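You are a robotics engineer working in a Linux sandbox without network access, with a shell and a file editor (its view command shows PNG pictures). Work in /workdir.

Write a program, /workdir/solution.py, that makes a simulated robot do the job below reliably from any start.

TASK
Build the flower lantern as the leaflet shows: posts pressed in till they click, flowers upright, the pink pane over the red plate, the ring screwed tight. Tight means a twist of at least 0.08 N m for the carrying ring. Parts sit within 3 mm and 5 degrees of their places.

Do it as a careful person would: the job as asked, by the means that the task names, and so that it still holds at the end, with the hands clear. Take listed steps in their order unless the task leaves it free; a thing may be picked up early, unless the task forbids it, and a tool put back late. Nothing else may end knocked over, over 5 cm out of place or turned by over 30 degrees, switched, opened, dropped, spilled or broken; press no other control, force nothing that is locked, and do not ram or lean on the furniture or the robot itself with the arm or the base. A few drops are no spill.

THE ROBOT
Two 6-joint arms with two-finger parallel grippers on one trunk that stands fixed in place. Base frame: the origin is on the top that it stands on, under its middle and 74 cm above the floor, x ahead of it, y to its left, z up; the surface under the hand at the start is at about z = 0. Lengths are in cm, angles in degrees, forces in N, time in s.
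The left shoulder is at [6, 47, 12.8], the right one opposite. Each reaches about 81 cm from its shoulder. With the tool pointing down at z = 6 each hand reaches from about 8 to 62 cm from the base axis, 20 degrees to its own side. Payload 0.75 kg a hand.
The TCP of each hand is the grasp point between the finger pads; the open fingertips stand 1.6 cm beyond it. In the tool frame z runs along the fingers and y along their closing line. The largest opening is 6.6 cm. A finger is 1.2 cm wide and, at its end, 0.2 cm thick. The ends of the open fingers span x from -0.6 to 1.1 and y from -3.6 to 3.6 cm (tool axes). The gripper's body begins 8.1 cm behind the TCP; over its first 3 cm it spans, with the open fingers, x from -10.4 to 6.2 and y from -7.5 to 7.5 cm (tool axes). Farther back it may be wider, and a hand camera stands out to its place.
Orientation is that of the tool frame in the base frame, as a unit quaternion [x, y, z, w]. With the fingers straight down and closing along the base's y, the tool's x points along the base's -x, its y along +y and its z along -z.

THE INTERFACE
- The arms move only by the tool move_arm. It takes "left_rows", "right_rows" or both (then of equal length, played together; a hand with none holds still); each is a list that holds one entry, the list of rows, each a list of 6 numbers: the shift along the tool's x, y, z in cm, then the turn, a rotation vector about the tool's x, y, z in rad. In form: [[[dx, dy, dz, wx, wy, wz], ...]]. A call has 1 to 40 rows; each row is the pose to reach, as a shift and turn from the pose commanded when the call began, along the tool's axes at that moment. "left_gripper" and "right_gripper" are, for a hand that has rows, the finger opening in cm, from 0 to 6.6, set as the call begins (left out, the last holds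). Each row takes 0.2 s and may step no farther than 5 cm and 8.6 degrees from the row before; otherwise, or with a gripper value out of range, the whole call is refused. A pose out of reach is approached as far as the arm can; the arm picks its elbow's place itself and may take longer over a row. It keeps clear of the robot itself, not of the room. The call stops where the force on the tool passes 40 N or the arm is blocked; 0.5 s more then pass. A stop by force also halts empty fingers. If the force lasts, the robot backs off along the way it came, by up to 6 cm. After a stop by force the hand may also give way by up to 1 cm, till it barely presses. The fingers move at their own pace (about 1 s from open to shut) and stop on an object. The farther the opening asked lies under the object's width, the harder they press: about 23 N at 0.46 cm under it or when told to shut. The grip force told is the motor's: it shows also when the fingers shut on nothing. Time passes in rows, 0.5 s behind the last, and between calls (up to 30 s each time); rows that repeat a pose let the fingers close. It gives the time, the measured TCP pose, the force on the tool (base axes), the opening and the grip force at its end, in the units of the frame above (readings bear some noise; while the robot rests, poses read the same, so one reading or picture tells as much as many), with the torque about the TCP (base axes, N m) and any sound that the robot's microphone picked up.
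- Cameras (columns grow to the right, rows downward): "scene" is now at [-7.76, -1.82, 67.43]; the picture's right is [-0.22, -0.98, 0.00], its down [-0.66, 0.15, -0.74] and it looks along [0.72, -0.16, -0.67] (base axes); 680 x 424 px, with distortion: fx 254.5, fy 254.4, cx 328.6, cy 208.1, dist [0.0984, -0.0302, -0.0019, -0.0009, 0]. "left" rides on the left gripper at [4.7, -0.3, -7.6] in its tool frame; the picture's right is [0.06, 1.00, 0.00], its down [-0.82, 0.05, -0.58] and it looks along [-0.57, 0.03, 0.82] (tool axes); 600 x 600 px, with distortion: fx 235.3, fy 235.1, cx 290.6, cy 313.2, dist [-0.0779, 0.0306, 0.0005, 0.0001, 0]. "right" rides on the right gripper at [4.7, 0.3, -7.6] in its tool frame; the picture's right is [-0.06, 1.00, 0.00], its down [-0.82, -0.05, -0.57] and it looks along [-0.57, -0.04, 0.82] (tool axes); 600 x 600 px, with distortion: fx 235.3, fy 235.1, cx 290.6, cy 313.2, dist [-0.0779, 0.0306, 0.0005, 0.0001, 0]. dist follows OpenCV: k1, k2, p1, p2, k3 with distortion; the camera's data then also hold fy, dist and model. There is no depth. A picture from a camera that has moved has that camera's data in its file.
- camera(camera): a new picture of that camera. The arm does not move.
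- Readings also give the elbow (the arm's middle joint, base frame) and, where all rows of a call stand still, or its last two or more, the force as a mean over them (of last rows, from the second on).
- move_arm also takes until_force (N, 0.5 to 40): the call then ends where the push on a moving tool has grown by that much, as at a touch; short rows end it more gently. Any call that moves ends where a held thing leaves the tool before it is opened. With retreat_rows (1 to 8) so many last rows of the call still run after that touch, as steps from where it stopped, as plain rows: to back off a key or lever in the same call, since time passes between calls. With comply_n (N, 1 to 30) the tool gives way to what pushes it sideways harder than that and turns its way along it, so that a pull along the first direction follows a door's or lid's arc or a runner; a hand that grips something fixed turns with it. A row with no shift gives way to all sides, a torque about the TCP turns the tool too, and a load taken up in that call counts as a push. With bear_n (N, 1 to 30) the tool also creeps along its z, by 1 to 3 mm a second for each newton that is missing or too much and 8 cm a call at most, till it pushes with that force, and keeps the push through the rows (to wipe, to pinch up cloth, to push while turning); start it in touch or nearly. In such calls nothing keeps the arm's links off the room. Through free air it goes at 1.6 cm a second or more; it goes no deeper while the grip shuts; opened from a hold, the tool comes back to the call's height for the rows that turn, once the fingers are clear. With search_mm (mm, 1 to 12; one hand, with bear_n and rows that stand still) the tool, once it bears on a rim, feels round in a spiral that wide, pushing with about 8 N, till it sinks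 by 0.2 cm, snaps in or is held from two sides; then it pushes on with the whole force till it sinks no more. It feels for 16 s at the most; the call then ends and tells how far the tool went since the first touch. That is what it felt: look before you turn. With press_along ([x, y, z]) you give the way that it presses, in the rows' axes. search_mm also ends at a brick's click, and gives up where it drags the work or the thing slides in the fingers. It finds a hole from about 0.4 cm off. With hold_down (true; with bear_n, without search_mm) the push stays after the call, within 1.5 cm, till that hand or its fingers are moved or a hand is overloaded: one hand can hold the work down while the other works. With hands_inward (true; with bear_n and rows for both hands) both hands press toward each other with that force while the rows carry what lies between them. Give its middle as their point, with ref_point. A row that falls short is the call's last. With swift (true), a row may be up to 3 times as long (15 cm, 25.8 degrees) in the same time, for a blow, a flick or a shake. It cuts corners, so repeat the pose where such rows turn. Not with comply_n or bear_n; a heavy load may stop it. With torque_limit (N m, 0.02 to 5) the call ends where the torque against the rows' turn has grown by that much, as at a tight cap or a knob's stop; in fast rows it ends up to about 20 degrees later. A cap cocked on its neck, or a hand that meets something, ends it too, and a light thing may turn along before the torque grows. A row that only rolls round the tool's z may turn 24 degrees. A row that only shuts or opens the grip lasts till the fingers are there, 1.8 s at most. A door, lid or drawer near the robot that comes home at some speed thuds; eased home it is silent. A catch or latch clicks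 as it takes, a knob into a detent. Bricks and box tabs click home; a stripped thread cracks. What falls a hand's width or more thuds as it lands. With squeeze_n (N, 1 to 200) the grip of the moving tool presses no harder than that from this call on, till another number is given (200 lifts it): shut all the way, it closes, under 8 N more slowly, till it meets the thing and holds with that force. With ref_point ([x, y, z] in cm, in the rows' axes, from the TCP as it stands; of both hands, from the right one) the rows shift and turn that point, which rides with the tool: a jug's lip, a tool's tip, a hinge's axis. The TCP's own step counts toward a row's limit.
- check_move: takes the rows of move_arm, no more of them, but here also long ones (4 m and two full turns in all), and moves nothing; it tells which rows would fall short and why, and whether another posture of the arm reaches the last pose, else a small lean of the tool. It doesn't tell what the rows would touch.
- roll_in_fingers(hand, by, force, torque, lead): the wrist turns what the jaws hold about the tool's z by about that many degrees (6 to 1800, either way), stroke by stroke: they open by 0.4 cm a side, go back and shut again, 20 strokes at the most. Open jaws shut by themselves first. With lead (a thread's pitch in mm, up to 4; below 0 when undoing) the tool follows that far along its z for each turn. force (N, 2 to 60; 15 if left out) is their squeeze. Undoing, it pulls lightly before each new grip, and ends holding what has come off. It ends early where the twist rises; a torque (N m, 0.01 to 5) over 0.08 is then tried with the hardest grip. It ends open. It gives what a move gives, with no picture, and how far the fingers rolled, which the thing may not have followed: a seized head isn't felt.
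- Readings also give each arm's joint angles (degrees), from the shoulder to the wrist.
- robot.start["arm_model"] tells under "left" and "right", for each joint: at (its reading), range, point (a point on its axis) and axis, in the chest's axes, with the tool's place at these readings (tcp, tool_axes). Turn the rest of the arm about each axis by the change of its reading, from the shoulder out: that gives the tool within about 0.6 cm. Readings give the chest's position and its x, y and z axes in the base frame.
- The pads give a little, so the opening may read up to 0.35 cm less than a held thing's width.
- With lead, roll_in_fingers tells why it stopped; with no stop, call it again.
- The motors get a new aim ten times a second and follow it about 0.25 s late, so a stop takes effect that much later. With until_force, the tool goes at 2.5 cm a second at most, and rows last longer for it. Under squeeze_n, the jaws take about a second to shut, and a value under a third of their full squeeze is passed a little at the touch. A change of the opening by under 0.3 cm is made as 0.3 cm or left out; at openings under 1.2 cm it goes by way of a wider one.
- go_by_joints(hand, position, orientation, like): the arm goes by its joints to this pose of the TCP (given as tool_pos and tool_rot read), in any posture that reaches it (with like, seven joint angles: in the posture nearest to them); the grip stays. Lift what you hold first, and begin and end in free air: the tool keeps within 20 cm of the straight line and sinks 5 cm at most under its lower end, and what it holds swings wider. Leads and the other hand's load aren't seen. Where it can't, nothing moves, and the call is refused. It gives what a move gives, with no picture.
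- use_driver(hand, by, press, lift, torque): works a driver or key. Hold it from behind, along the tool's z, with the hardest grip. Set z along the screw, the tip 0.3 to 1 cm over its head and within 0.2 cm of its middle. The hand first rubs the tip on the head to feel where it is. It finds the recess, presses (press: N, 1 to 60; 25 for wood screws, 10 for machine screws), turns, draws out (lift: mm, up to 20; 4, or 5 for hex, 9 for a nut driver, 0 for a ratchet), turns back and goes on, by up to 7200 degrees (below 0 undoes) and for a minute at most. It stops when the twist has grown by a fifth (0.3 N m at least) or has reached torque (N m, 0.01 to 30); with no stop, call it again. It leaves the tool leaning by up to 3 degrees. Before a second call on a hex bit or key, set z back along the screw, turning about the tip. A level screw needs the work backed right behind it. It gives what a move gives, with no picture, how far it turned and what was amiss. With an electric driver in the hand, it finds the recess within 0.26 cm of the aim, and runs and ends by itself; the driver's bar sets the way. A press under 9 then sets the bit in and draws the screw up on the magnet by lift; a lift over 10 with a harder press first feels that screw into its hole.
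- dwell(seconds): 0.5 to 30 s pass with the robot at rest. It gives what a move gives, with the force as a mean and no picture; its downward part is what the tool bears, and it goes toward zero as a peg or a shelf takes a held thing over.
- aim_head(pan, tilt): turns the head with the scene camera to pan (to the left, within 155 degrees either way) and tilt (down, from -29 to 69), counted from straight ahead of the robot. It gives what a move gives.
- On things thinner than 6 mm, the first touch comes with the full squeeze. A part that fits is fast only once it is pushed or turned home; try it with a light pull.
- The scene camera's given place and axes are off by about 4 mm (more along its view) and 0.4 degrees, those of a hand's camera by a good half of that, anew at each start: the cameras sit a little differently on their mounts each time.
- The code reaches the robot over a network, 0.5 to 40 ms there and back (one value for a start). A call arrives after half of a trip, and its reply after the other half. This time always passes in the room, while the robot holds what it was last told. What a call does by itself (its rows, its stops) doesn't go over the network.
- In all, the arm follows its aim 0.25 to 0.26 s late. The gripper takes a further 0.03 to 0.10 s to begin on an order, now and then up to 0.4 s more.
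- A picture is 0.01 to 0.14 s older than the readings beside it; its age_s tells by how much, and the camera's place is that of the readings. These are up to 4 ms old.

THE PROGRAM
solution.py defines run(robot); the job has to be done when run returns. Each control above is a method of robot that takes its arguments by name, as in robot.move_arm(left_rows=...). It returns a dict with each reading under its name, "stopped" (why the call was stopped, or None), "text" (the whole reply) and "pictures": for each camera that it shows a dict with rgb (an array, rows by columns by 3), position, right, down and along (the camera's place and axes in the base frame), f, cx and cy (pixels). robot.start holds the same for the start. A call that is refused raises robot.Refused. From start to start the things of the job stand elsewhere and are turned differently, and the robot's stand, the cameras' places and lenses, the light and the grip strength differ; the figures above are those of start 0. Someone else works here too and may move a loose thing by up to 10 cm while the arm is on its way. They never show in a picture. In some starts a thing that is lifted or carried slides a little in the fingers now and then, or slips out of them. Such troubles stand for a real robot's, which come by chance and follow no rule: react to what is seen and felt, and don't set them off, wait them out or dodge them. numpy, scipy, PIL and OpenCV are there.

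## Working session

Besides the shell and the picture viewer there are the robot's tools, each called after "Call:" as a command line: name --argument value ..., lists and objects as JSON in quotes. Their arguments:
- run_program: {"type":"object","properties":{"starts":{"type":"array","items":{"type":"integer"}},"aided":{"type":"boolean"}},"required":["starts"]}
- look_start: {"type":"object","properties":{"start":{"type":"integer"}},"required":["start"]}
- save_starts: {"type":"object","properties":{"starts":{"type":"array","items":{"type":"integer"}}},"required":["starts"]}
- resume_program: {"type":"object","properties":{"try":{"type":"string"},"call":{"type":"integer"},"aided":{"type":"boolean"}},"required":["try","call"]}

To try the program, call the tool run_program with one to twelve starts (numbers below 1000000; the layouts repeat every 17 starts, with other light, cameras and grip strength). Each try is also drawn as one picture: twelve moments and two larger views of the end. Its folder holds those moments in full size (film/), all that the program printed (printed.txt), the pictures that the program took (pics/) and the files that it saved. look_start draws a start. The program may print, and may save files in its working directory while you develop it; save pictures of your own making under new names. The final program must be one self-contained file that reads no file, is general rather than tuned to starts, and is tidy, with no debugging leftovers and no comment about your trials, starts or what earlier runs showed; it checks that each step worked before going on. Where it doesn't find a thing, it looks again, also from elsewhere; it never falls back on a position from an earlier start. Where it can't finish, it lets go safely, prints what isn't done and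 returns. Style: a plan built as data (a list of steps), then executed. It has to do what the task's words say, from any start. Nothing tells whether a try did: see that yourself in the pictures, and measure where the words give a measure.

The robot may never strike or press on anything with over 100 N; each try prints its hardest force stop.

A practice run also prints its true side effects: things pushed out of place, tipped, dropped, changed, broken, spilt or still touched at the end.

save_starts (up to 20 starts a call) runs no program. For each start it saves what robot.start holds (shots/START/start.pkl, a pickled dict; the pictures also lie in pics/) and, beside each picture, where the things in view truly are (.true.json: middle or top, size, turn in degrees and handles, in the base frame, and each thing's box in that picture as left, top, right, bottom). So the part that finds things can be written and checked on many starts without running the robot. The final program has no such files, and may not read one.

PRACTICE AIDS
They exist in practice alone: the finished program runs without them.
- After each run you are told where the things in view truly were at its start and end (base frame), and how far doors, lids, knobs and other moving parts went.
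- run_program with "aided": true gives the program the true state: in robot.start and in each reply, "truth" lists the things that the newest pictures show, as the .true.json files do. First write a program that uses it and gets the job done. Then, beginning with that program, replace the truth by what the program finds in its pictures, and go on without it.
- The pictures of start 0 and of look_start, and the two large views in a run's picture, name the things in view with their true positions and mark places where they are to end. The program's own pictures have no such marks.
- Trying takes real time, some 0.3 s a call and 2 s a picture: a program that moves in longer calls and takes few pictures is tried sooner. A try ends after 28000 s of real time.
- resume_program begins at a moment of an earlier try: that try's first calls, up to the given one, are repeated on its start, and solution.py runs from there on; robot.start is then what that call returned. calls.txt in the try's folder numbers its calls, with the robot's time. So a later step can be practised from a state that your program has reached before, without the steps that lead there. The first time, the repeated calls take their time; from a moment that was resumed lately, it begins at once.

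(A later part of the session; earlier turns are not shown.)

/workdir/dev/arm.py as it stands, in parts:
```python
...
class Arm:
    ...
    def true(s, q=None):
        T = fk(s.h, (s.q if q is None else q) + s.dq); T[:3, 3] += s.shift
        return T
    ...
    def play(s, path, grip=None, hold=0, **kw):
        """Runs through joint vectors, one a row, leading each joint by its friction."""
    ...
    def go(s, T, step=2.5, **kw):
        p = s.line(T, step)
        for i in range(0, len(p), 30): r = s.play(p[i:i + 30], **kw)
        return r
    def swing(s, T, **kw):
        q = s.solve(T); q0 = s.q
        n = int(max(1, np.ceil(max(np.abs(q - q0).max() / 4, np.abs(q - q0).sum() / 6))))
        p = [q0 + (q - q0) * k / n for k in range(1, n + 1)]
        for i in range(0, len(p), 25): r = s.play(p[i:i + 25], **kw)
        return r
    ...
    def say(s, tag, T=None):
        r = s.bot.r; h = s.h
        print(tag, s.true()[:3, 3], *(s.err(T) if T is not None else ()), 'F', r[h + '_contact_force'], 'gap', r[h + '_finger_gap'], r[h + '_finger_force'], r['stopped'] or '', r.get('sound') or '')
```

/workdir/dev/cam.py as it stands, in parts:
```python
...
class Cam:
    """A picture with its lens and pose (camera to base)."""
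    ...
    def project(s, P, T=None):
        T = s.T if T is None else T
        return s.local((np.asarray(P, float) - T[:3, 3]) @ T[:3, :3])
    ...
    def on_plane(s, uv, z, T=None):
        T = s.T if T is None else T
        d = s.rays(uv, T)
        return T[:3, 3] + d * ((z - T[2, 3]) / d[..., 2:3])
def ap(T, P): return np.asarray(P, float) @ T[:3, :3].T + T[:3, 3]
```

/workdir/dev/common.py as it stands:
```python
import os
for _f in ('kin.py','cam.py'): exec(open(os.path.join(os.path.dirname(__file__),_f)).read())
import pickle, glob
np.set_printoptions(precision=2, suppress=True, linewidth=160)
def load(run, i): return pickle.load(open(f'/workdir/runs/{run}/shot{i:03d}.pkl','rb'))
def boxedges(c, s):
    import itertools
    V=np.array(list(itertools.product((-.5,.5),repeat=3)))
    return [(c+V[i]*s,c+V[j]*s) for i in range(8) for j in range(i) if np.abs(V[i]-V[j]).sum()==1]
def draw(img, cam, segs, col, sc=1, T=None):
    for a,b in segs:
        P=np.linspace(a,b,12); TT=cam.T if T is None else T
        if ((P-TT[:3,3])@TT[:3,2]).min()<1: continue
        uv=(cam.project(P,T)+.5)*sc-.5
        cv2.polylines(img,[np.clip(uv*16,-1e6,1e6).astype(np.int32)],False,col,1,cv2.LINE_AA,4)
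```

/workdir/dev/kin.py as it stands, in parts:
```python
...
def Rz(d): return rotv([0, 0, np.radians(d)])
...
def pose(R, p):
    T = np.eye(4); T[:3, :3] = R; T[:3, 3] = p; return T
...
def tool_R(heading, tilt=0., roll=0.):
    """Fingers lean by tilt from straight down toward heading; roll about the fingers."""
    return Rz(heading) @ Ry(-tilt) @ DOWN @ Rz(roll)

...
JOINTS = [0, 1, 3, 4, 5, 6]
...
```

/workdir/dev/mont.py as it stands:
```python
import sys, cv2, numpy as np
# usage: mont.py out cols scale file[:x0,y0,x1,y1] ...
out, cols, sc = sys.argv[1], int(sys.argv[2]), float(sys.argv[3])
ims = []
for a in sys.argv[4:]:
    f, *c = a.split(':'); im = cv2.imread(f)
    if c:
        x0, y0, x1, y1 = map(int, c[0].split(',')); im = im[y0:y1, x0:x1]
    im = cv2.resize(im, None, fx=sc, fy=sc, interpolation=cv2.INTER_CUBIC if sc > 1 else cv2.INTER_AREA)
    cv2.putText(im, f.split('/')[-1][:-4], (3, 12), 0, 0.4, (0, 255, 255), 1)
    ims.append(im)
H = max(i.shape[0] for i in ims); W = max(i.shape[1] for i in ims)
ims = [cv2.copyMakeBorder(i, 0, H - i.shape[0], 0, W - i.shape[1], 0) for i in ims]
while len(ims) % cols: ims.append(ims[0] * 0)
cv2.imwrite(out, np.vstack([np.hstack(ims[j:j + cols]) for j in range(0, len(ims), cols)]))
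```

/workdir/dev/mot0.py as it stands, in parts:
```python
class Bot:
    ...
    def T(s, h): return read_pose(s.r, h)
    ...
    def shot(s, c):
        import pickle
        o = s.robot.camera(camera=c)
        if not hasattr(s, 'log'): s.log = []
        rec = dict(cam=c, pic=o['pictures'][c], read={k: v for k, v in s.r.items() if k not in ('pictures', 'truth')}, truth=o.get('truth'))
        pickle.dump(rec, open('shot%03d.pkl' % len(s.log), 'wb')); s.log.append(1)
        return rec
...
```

View /workdir/v/a.png

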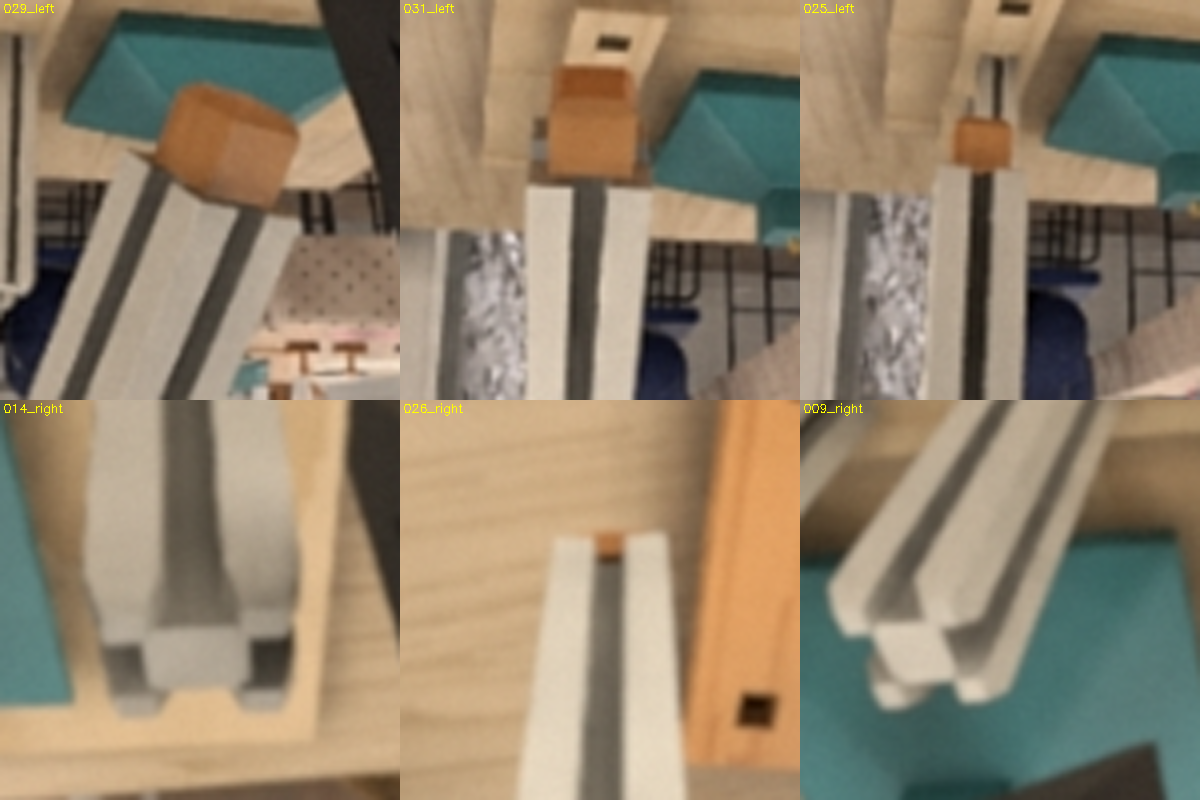

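```bash
cd /workdir/dev && cat > e6.py <<'EOF'
def run(robot):
    np.set_printoptions(precision=2, suppress=True, linewidth=160)
    b = Bot(robot); L = Arm(b, 'left'); R = Arm(b, 'right')
    R.dq[JOINTS] = [0.2, 0.24, 0.22, -1.48, -0.44, -0.02]; R.shift[:] = [-0.17, 0.25, 0.16]
    L.dq[JOINTS] = [-0.85, 0.04, -0.41, 2.84, 2.27, 2.68]; L.shift[:] = [0.71, 0.39, -0.14]
    def fine(A, T, n=1, **kw):
        A.go(T, **kw)
        for i in range(n): A.go(T)
        A.say('fine', T)
    L.swing(pose(tool_R(-80, 45), (39, 8, 14.5)) @ pose(np.eye(3), (0, 0, -6)))
    G = tool_R(-5, 0); P = np.array([49.1, -38.2, 6.9])
    fine(R, pose(G, P + [0, 0, 12]))
    fine(R, pose(G, P + [0, 0, 4])); b.shot('right')
    fine(R, pose(G, P), step=1); b.shot('right')
    R.play([R.q], grip=0, hold=5); R.say('shut'); b.shot('right')
    R.go(pose(G, P + [0, 0, 16]), step=1); R.say('up'); b.shot('right')
    L.go(pose(tool_R(-90, 45), (40, 3, 14.5)))
    R.go(pose(tool_R(0, 0), (40, -12, 22))); b.shot('left'); b.shot('right')
    R.go(pose(tool_R(90, 0), (40, -14, 24))); b.shot('left')
    R.go(pose(tool_R(90, 50), (40, -13, 22))); b.shot('left')
    R.go(pose(tool_R(90, 80), (40, -12, 20))); b.shot('left')
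    R.go(pose(tool_R(0, 0), (42, -20, 24)))
    R.go(pose(G, P + [0, 0, 16])); fine(R, pose(G, P + [0, 0, .1]), step=1); R.play([R.q], grip=6.6, hold=5)
    R.go(pose(G, P + [0, 0, 16]))
    R.go(pose(tool_R(0, 0), (40, -12, 14.5)) @ pose(np.eye(3), (0, 0, -5))); R.go(pose(tool_R(0, 0), (40, -10, 12))); b.shot('left')
    R.go(pose(tool_R(90, 0), (40, -10, 14)), grip=1); b.shot('left')
    R.go(pose(tool_R(80, 40), (39, -14, 20)), grip=6.6)
    L.go(pose(tool_R(-60, 10), (39.6, 25, 24)))
    G = tool_R(-4, 0); P = np.array([39.6, 33.3, 4.0])
    G = tool_R(-94, 0)
    L.go(pose(G, (39.6, 34.3, 20)), grip=2.5)
    fine(L, pose(G, P + [0, 0, 5]));  b.shot('left')
    fine(L, pose(G, P + [0, 0, .8]), step=1); b.shot('left')
    L.play([L.q], grip=0, hold=5); L.say('shut'); b.shot('left')
    L.go(pose(G, P + [0, 0, 20]))
    L.go(pose(tool_R(-90, 20), (39, 0, 22))); R.go(pose(tool_R(90, 45), (39, -5, 16))); b.shot('right')
    R.go(pose(tool_R(90, 45), (39, -9, 16)))
    L.go(pose(tool_R(-90, 80), (39, 0, 20)));  R.go(pose(tool_R(90, 45), (39, -4.5, 16))); b.shot('right')
EOF
cat kin.py cam.py mot0.py arm.py e6.py > ../solution.py
```

```text
(no output)
```

Call:
run_program --starts '[0]' --aided true

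```text
start 0: the program ran to its end; ended at 90 s after 55 calls; force stops 0; side effects: ln ring is still touched; ln ring does not stay where it was left; picture: runs/008_start0/film.png
truly, at the start (base frame, cm): lantern base middle [42.7, -1.8, 1.2], turned 169.0 degrees; blue flower pane middle [41.5, 21.2, 6.5], turned 86.0 degrees; yellow flower pane middle [54.3, 20.4, 6.5], turned 86.0 degrees; green flower pane middle [35.1, 21.6, 6.5], turned 86.0 degrees; pink flower pane middle [47.9, 20.8, 6.5], turned 86.0 degrees; lantern roof middle [49.1, -38.2, 4.3], turned 85.0 degrees; grooved corner post middle [37.5, -43.0, 7.5], turned 86.0 degrees; grooved corner post middle [37.9, -37.4, 7.5], turned 86.0 degrees; grooved corner post middle [38.4, -31.9, 7.5], turned 86.0 degrees; grooved corner post middle [38.8, -26.3, 7.5], turned 86.0 degrees; carrying ring middle [39.6, 33.3, 3.1], turned 86.0 degrees; post rack board middle [47.1, -35.3, 1.2], turned 86.0 degrees; flower lantern leaflet middle [17.5, -8.7, 13.3], turned 90.0 degrees; pane rack board middle [45.2, 26.0, 1.4], turned 86.0 degrees
truly, at the end (base frame, cm): lantern base middle [42.7, -1.8, 1.2], turned 169.0 degrees; flameless votive light middle [63.4, 25.9, 2.5], turned 104.0 degrees; blue flower pane middle [41.5, 21.2, 6.5], turned 86.0 degrees; yellow flower pane middle [54.3, 20.4, 6.5], turned 86.0 degrees; green flower pane middle [35.1, 21.6, 6.5], turned 86.0 degrees; pink flower pane middle [47.9, 20.8, 6.5], turned 86.0 degrees; lantern roof middle [49.2, -38.2, 4.3], turned 85.0 degrees; grooved corner post middle [37.5, -43.0, 7.5], turned 86.0 degrees; grooved corner post middle [37.9, -37.4, 7.5], turned 86.0 degrees; grooved corner post middle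 [38.4, -31.9, 7.5], turned 86.0 degrees; grooved corner post middle [38.8, -26.3, 7.5], turned 86.0 degrees; carrying ring middle [38.9, -1.7, 19.5], turned 91.0 degrees; flower lantern leaflet middle [17.5, -8.7, 13.3], turned 90.0 degrees; pane rack board middle [45.2, 26.0, 1.4], turned 86.0 degrees; post rack board middle [47.1, -35.3, 1.2], turned 86.0 degrees
fine [ 49.16 -38.11  18.69] [ 0.06  0.09 -0.21] [-0.18  0.02  0.  ] F [16.4, 3.0, 3.7] gap 6.59 0.1  
fine [ 49.17 -38.24  10.88] [ 0.07 -0.04 -0.02] [ 0.09 -0.32 -0.21] F [-10.5, -2.0, -0.7] gap 6.59 0.0  
fine [ 49.02 -38.26   6.96] [-0.08 -0.06  0.06] [-0.17  0.39 -0.06] F [0.5, -0.3, -6.7] gap 6.59 0.1  
shut [ 49.05 -38.24   7.02] F [0.6, 0.1, 0.7] gap 3.15 22.8  
up [ 49.22 -38.12  22.56] F [-10.2, -1.8, -7.8] gap 3.15 22.8  
fine [ 49.13 -38.21   6.94] [ 0.03 -0.01 -0.06] [ 0.04 -0.07  0.17] F [8.7, 2.1, 4.2] gap 3.15 23.4  
fine [39.56 33.32  8.83] [-0.04  0.02 -0.17] [ 0.08  0.38 -0.35] F [9.1, -4.2, -4.6] gap 2.55 0.1  
fine [39.6  33.24  4.8 ] [-0.   -0.06  0.  ] [-0.07 -0.15  0.39] F [1.1, -0.1, 6.1] gap 2.55 0.0  
shut [39.55 33.29  4.68] F [3.0, -0.4, 4.8] gap 0.3 22.9
```

```bash
cd /workdir; P=runs/008_start0/pics; python3 dev/mont.py v/a.png 4 .75 $(for f in $(ls $P/0*t.png | tail -n +3); do echo $f:70,100,530,560; done)
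```

```text
(no output)
```

View /workdir/v/a.png

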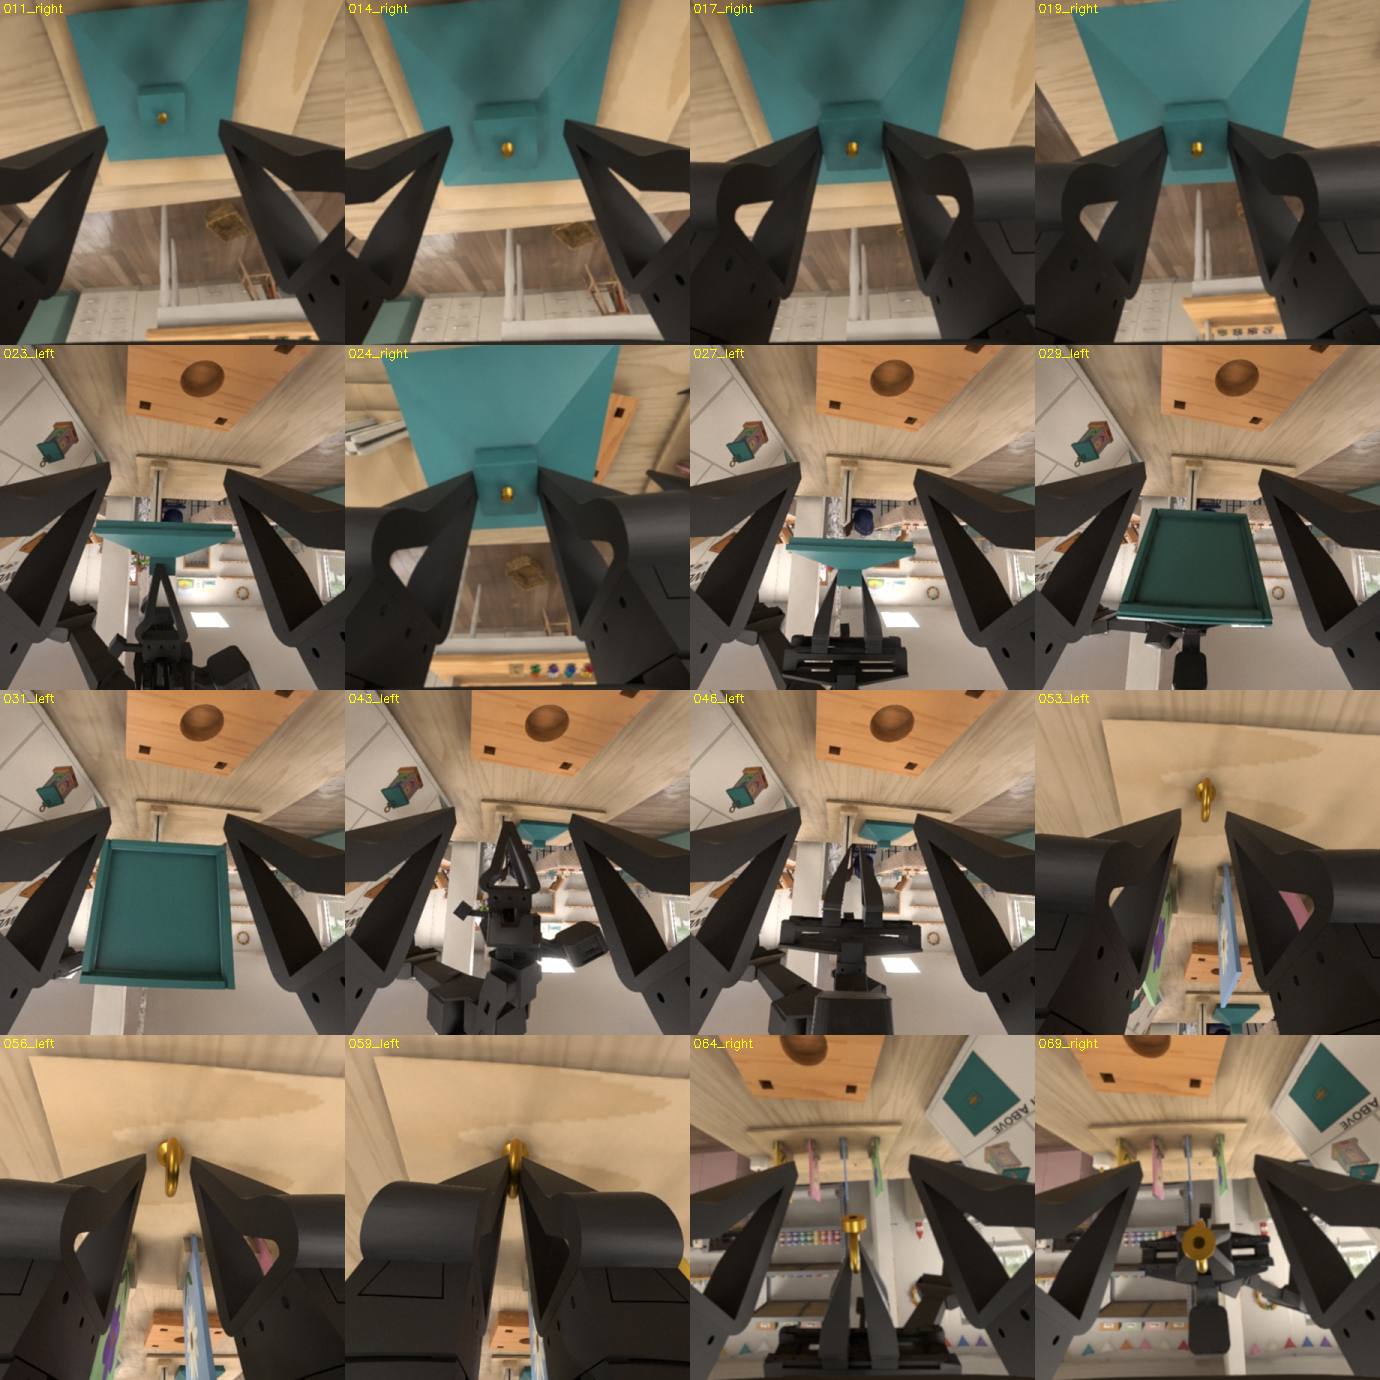

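```bash
cd /workdir; P=runs/008_start0/pics; python3 dev/mont.py v/a.png 3 2 $P/031_left.png:165,285,395,515 $P/027_left.png:170,290,400,520 $P/043_left.png:210,255,440,485;  python3 dev/mont.py v/b.png 3 4.6 $P/064_right.png:240,325,340,425 $P/069_right.png:240,330,340,430 $P/027_left.png:235,345,335,445; python3 -c "
import cv2,numpy as np
cv2.imwrite('v/a.png',np.vstack([cv2.imread('v/a.png'),cv2.imread('v/b.png')]))"
```

```text
(no output)
```

View /workdir/v/a.png

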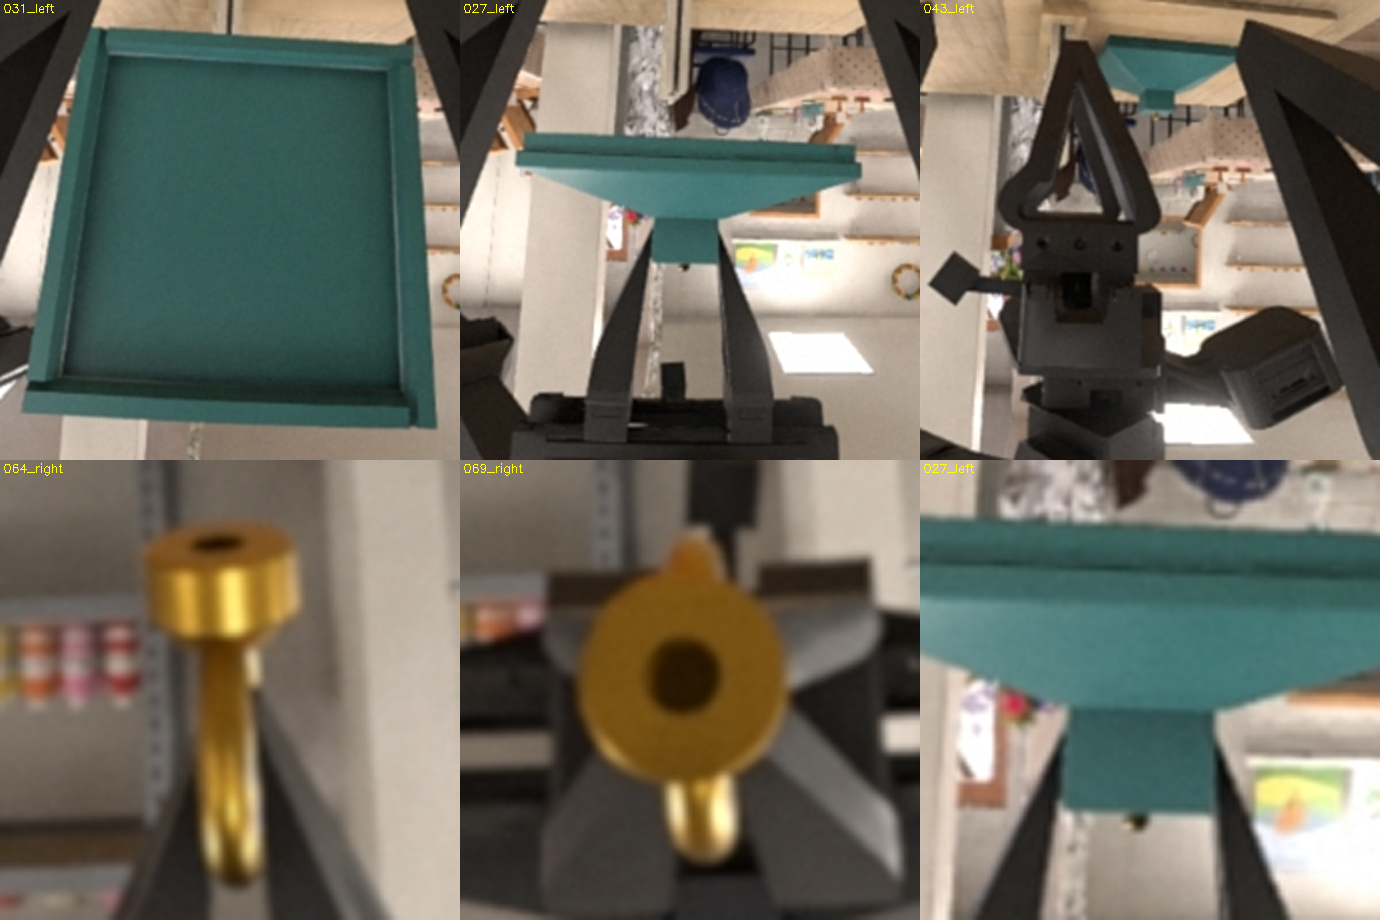

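```bash
cd /workdir/dev && cat > t.py <<'EOF'
from common import *
import json
def lc(v): v=np.asarray(v,float)+1; return np.array([np.log(v[0]/v[1]),np.log(v[2]/v[1]),np.log(v[1])])
res={}
for i in range(17):
    s=pickle.load(open(f'../shots/{i}/start.pkl','rb')); th=json.load(open(f'../shots/{i}/pics/000_scene.true.json'))['things']
    line=''
    for cn in ('scene','left','right'):
        c=Cam(s['pictures'][cn])
        g=np.mgrid[28:62:.5,-50:60:.5].reshape(2,-1).T; P=np.c_[g,np.zeros(len(g))]; uv=c.project(P).round().astype(int)
        ok=(uv>=0).all(1)&(uv[:,0]<c.w)&(uv[:,1]<c.h)&((P-c.T[:3,3])@c.T[:3,2]>3); v=c.rgb[uv[ok,1],uv[ok,0]]; v=v[v.max(1)>80]
        ref=np.median(v,0); line+=' %s %s %s'%(cn,ref,lc(ref)[:2])
        if cn=='scene':
            for t in th:
                off={'lantern base':[(4,0,1.2),(0,4,1.2),(-4,0,1.2),(0,-4,1.2)],'lantern roof':[(4,0,-1.5),(0,4,-1.5),(-4,0,-1.5),(0,-4,-1.5)],'flameless votive light':[(1,0,0),(0,1,0),(-1,0,0),(0,-1,0)],'pane rack board':[(8,-12,-.5),(8,12,-.5),(8,0,-.5)]}.get(t['name'],[(3,0,4.6),(-3,0,4.6),(0,0,5)] if 'flower pane' in t['name'] else None)
                if off is None: continue
                uv=c.project(ap(pose(Rz(t['yaw']),t['centre']),off)).round().astype(int); v=c.rgb[uv[:,1],uv[:,0]]
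                v=v[v.max(1)>70]
                if len(v): res.setdefault(t['name'],[]).append(lc(np.median(v,0))-lc(ref))
    print(i,line)
for k,v in res.items(): print(k,np.median(v,0),np.percentile(v,15,axis=0),np.percentile(v,85,axis=0))
EOF
python3 t.py
```

```text
0  scene [166. 138. 106.] [ 0.18 -0.26] left [173. 139. 105.] [ 0.22 -0.28] right [157. 128.  96.] [ 0.2  -0.29]
1  scene [163. 139. 109.] [ 0.16 -0.24] left [146. 127. 100.] [ 0.14 -0.24] right [148. 128.  99.] [ 0.14 -0.25]
2  scene [159. 141. 114.] [ 0.12 -0.21] left [162. 136. 104.] [ 0.17 -0.27] right [161. 133. 103.] [ 0.19 -0.25]
3  scene [175. 154. 124.] [ 0.13 -0.22] left [183. 163. 129.] [ 0.12 -0.23] right [154. 131. 104.] [ 0.16 -0.23]
4  scene [171. 143. 110.] [ 0.18 -0.26] left [183. 151. 114.] [ 0.19 -0.28] right [171. 136. 100.] [ 0.23 -0.3 ]
5  scene [164. 137. 105.] [ 0.18 -0.26] left [160. 131. 100.] [ 0.2  -0.27] right [162. 134. 104.] [ 0.19 -0.25]
6  scene [158. 134. 106.] [ 0.16 -0.23] left [159. 142. 111.] [ 0.11 -0.24] right [144. 121.  93.] [ 0.17 -0.26]
7  scene [173. 149. 116.] [ 0.15 -0.25] left [171. 153. 120.] [ 0.11 -0.24] right [140. 121.  92.] [ 0.14 -0.27]
8  scene [177. 149. 118.] [ 0.17 -0.23] left [158. 132.  98.] [ 0.18 -0.3 ] right [164. 137. 103.] [ 0.18 -0.28]
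9  scene [161. 138. 111.] [ 0.15 -0.22] left [166. 142. 110.] [ 0.16 -0.25] right [162. 136. 107.] [ 0.17 -0.24]
10  scene [171. 141. 109.] [ 0.19 -0.26] left [159. 134. 102.] [ 0.17 -0.27] right [157. 132. 100.] [ 0.17 -0.28]
11  scene [156. 131. 103.] [ 0.17 -0.24] left [147. 124.  96.] [ 0.17 -0.25] right [144. 125.  95.] [ 0.14 -0.27]
12  scene [157. 129. 100.] [ 0.2  -0.25] left [173. 160. 127.] [ 0.08 -0.23] right [184. 154. 120.] [ 0.18 -0.25]
13  scene [212. 178. 142.] [ 0.17 -0.22] left [159. 134. 105.] [ 0.17 -0.24] right [135. 117.  92.] [ 0.14 -0.24]
14  scene [175. 142. 109.] [ 0.21 -0.26] left [167. 139. 103.] [ 0.18 -0.3 ] right [177. 151. 116.] [ 0.16 -0.26]
15  scene [151. 128. 100.] [ 0.16 -0.24] left [146. 121.  92.] [ 0.19 -0.27] right [141. 120.  92.] [ 0.16 -0.26]
16  scene [149. 126.  98.] [ 0.17 -0.25] left [155. 134. 101.] [ 0.14 -0.28] right [168. 140. 104.] [ 0.18 -0.29]
lantern base [ 0.16 -0.22 -0.02] [ 0.15 -0.24 -0.07] [ 0.17 -0.2   0.01]
blue flower pane [-0.4   0.4  -0.27] [-0.44  0.36 -0.3 ] [-0.33  0.41 -0.06]
yellow flower pane [-0.02 -0.16 -0.26] [-0.15 -0.7  -0.5 ] [0.05 0.21 0.13]
green flower pane [-0.41 -0.18 -0.01] [-0.43 -0.21 -0.05] [-0.37 -0.12  0.1 ]
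pink flower pane [ 0.2   0.35 -0.12] [ 0.11  0.26 -0.22] [ 0.23  0.37 -0.03]
lantern roof [-0.56  0.23 -0.27] [-0.61  0.21 -0.31] [-0.52  0.23 -0.16]
pane rack board [-0.01 -0.01  0.16] [-0.02 -0.04  0.13] [0.01 0.   0.19]
flameless votive light [-0.11  0.13  0.3 ] [-0.12  0.11  0.14] [-0.08  0.15  0.35]
```

```bash
cd /workdir/dev && cat > t.py <<'EOF'
from fit0 import *
s=pickle.load(open('../shots/0/start.pkl','rb')); c=Cam(s['pictures']['scene'])
print('foot',c.on_plane([[245,409],[431,362],[247,330]],0.1)); print('top',c.on_plane([[211,334],[458,284]],26.5))
print('strut feet',c.on_plane([[285,392],[398,364]],0.1))
print('table',c.on_plane([[440,192],[130,236],[20,420],[640,420]],0))
# roof and boss from a view of the other hand
L=load('008_start0',6); c=Cam(L['pic']); print(L['cam'],c.T[:3,3])
for nm,p,y in [('eave bottom',(520,152),-7.2),('eave top',(520,168),-7.2),('skirt bottom',(526,133),-7.4),('boss foot',(653,218),-12.4),('boss top',(653,262),-12.4)]:
    pass
im=[]
for run,i in (('004_start0',0),('004_start0',10),('007_start0',0),('004_start0',5)):
    s=load(run,i); rgb=cv2.GaussianBlur(s['pic']['rgb'].astype(np.float32),(0,0),1)+1
    a=np.log(rgb[...,0]/rgb[...,1])-.21; b=np.log(rgb[...,2]/rgb[...,1])+.285
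    im.append(np.vstack([np.clip(np.stack([128+b*300,128+0*a,128+a*300],-1),0,255).astype(np.uint8)[40:380,100:440],s['pic']['rgb'][40:380,100:440,::-1]]))
cv2.imwrite('../v/a.png',np.hstack(im))
EOF
python3 t.py
```

```text
foot [[  8.48  12.1    0.1 ]
 [  7.9  -29.52   0.1 ]
 [ 24.28  12.23   0.1 ]]
top [[ 12.41  11.93  26.5 ]
 [ 11.87 -29.56  26.5 ]]
strut feet [[  9.39   3.93   0.1 ]
 [  9.01 -21.92   0.1 ]]
table [[ 64.52 -65.32   0.  ]
 [ 65.49  50.56   0.  ]
 [ 16.95  54.96   0.  ]
 [ -9.64 -64.54   0.  ]]
left [39.21 11.14 16.39]
```

View /workdir/v/a.png

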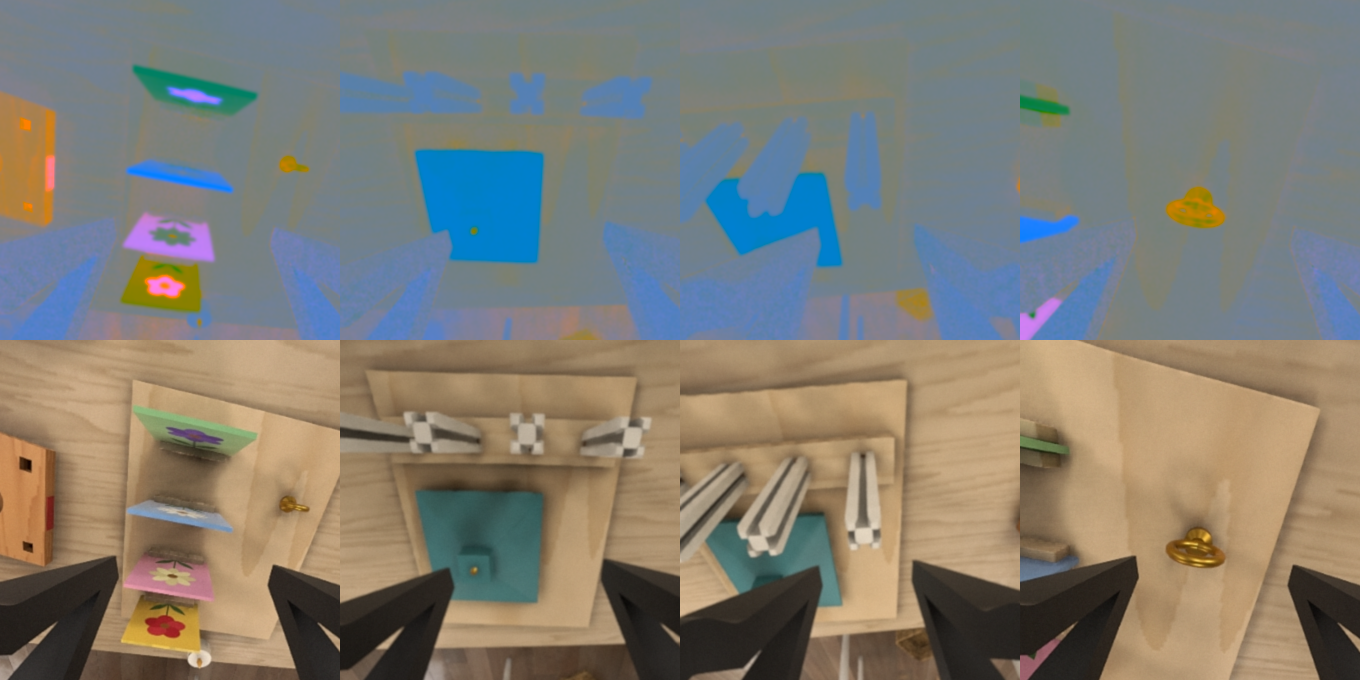

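```bash
cd /workdir; ls -la . dev runs; cat dev/kin.py dev/cam.py dev/common.py
```

```text
.:
total 44
drwxr-xr-x  8 agent agent  4096 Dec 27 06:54 .
drwxr-xr-x 22 root  root   4096 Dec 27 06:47 ..
drwxr-xr-x  2 agent agent  4096 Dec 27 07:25 dev
drwxr-xr-x  2 agent agent  4096 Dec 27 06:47 pics
drwxr-xr-x 11 agent agent  4096 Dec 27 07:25 runs
drwxr-xr-x 19 agent agent  4096 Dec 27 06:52 shots
-rw-r--r--  1 agent agent 10799 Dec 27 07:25 solution.py
drwxr-xr-x  3 agent agent  4096 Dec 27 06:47 start0
drwxr-xr-x  2 agent agent  4096 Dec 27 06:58 v

dev:
total 2368
drwxr-xr-x 2 agent agent    4096 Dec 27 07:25 .
drwxr-xr-x 8 agent agent    4096 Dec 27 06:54 ..
-rw-r--r-- 1 agent agent    2853 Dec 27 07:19 arm.py
-rw-r--r-- 1 agent agent 2357776 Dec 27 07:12 cal.pkl
-rw-r--r-- 1 agent agent    1559 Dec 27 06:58 cam.py
-rw-r--r-- 1 agent agent     787 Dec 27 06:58 common.py
-rw-r--r-- 1 agent agent     604 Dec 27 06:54 e1.py
-rw-r--r-- 1 agent agent     621 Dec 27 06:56 e2.py
-rw-r--r-- 1 agent agent    1800 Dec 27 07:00 e3.py
-rw-r--r-- 1 agent agent    1295 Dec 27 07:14 e4.py
-rw-r--r-- 1 agent agent    1152 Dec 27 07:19 e5.py
-rw-r--r-- 1 agent agent    2248 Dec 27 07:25 e6.py
-rw-r--r-- 1 agent agent    2988 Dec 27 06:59 fit0.py
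-rw-r--r-- 1 agent agent    2544 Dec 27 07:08 kin.py
-rw-r--r-- 1 agent agent     802 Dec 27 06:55 mont.py
-rw-r--r-- 1 agent agent    1595 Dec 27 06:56 mot0.py
-rw-r--r-- 1 agent agent    1082 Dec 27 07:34 t.py

runs:
total 44
drwxr-xr-x 11 agent agent 4096 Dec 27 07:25 .
drwxr-xr-x  8 agent agent 4096 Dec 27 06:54 ..
drwxr-xr-x  3 agent agent 4096 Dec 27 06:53 002_start3
drwxr-xr-x  4 agent agent 4096 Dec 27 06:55 003_start0
drwxr-xr-x  4 agent agent 4096 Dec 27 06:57 004_start0
drwxr-xr-x  4 agent agent 4096 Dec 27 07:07 005_start0
drwxr-xr-x  4 agent agent 4096 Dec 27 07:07 005_start14
drwxr-xr-x  4 agent agent 4096 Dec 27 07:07 005_start2
drwxr-xr-x  4 agent agent 4096 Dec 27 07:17 006_start0
drwxr-xr-x  4 agent agent 4096 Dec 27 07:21 007_start0
drwxr-xr-x  4 agent agent 4096 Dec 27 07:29 008_start0
import numpy as np, time
from scipy.spatial.transform import Rotation as Rot

def rotv(v): return Rot.from_rotvec(np.asarray(v, float)).as_matrix()
def Rx(d): return rotv([np.radians(d), 0, 0])
def Ry(d): return rotv([0, np.radians(d), 0])
def Rz(d): return rotv([0, 0, np.radians(d)])
def logR(R): return Rot.from_matrix(R).as_rotvec()
def pose(R, p):
    T = np.eye(4); T[:3, :3] = R; T[:3, 3] = p; return T
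def inv(T):
    R = T[:3, :3].T
    return pose(R, -R @ T[:3, 3])
DOWN = np.diag([-1., 1, -1])
SIDE = {'left': 1, 'right': -1}
def shoulder(h): return np.array([6., 47. * SIDE[h], 12.8])

def fk(h, q):
    s = -SIDE[h]
    R = Rz(s * q[0]) @ Ry(q[1])
    e = shoulder(h) + R @ [6, 0, 30]
    R = R @ Ry(q[3])
    w = e + R @ [0, 0, 30]
    R = R @ Rz(s * q[4]) @ Ry(q[5]) @ Rz(s * q[6])
    return pose(R, w + R @ [0, 0, 20])

def ik(h, T):
    """Joint angles, elbow up and wrist not flipped; None if out of reach."""
    s = -SIDE[h]
    w = T[:3, 3] - 20 * T[:3, 2] - shoulder(h)
    a = np.degrees(np.arctan2(w[1], w[0])); r = np.hypot(w[0], w[1]); d = np.hypot(r, w[2])
    L1, L2 = np.hypot(6, 30), 30.
    c = (d * d - L1 * L1 - L2 * L2) / (2 * L1 * L2)
    if c > 1: return None
    bend = np.arccos(c)
    up = np.arctan2(r, w[2]) - np.arctan2(L2 * np.sin(bend), L1 + L2 * np.cos(bend))
    q1 = np.degrees(up) - 11.31; q3 = np.degrees(bend) + 11.31
    M = (Rz(a) @ Ry(q1 + q3)).T @ T[:3, :3]
    q5 = np.degrees(np.arccos(np.clip(M[2, 2], -1, 1)))
    q4 = np.degrees(np.arctan2(M[1, 2], M[0, 2])); q6 = np.degrees(np.arctan2(M[2, 1], -M[2, 0]))
    return np.array([s * a, q1, 0, q3, s * q4, q5, s * q6])

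def tool_R(heading, tilt=0., roll=0.):
    """Fingers lean by tilt from straight down toward heading; roll about the fingers."""
    return Rz(heading) @ Ry(-tilt) @ DOWN @ Rz(roll)

def read_pose(r, h):
    return pose(Rot.from_quat(r[h + '_tool_rot']).as_matrix(), r[h + '_tool_pos'])

JOINTS = [0, 1, 3, 4, 5, 6]
def chain(h, q):
    """Points on and directions of the six joint axes, and the tool pose."""
    s = -SIDE[h]; p0 = shoulder(h)
    R0 = Rz(s * q[0]); R1 = R0 @ Ry(q[1]); e = p0 + R1 @ [6, 0, 30]
    R2 = R1 @ Ry(q[3]); w = e + R2 @ [0, 0, 30]
    R3 = R2 @ Rz(s * q[4]); R4 = R3 @ Ry(q[5]); R5 = R4 @ Rz(s * q[6])
    pts = np.array([p0, p0, e, w, w, w]); ax = np.array([s * R0[:, 2], R0[:, 1], R1[:, 1], s * R2[:, 2], R3[:, 1], s * R4[:, 2]])
    return pts, ax, pose(R5, w + R5 @ [0, 0, 20])
def jacobian(h, q):
    pts, ax, T = chain(h, q)
    return np.r_[np.cross(ax, T[:3, 3] - pts).T, ax.T]
import cv2
class Cam:
    """A picture with its lens and pose (camera to base)."""
    def __init__(s, pic):
        s.rgb = pic['rgb']; s.h, s.w = s.rgb.shape[:2]
        s.K = np.array([[pic['f'], 0, pic['cx']], [0, pic.get('fy', pic['f']), pic['cy']], [0, 0, 1.]])
        s.dist = np.array(pic.get('dist', np.zeros(5)), float)
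        U, _, V = np.linalg.svd(np.array([pic['right'], pic['down'], pic['along']], float).T)
        s.T = pose(U @ V, pic['position'])
    def local(s, P):
        z = np.maximum(P[..., 2], 1e-3); x = P[..., 0] / z; y = P[..., 1] / z
        k1, k2, p1, p2, k3 = s.dist
        r2 = np.minimum(x * x + y * y, 4.)
        g = 1 + r2 * (k1 + r2 * (k2 + r2 * k3))
        return np.stack([s.K[0, 0] * (x * g + 2 * p1 * x * y + p2 * (r2 + 2 * x * x)) + s.K[0, 2],
                         s.K[1, 1] * (y * g + p1 * (r2 + 2 * y * y) + 2 * p2 * x * y) + s.K[1, 2]], -1)
    def project(s, P, T=None):
        T = s.T if T is None else T
        return s.local((np.asarray(P, float) - T[:3, 3]) @ T[:3, :3])
    def rays(s, uv, T=None):
        T = s.T if T is None else T
        uv = np.asarray(uv, float)
        n = cv2.undistortPointsIter(uv.reshape(-1, 1, 2), s.K, s.dist, None, None, (3, 30, 1e-6)).reshape(-1, 2)
        return (np.c_[n, np.ones(len(n))] @ T[:3, :3].T).reshape(uv.shape[:-1] + (3,))
    def on_plane(s, uv, z, T=None):
        T = s.T if T is None else T
        d = s.rays(uv, T)
        return T[:3, 3] + d * ((z - T[2, 3]) / d[..., 2:3])
def ap(T, P): return np.asarray(P, float) @ T[:3, :3].T + T[:3, 3]
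import os
for _f in ('kin.py','cam.py'): exec(open(os.path.join(os.path.dirname(__file__),_f)).read())
import pickle, glob
np.set_printoptions(precision=2, suppress=True, linewidth=160)
def load(run, i): return pickle.load(open(f'/workdir/runs/{run}/shot{i:03d}.pkl','rb'))
def boxedges(c, s):
    import itertools
    V=np.array(list(itertools.product((-.5,.5),repeat=3)))
    return [(c+V[i]*s,c+V[j]*s) for i in range(8) for j in range(i) if np.abs(V[i]-V[j]).sum()==1]
def draw(img, cam, segs, col, sc=1, T=None):
    for a,b in segs:
        P=np.linspace(a,b,12); TT=cam.T if T is None else T
        if ((P-TT[:3,3])@TT[:3,2]).min()<1: continue
        uv=(cam.project(P,T)+.5)*sc-.5
        cv2.polylines(img,[np.clip(uv*16,-1e6,1e6).astype(np.int32)],False,col,1,cv2.LINE_AA,4)
```

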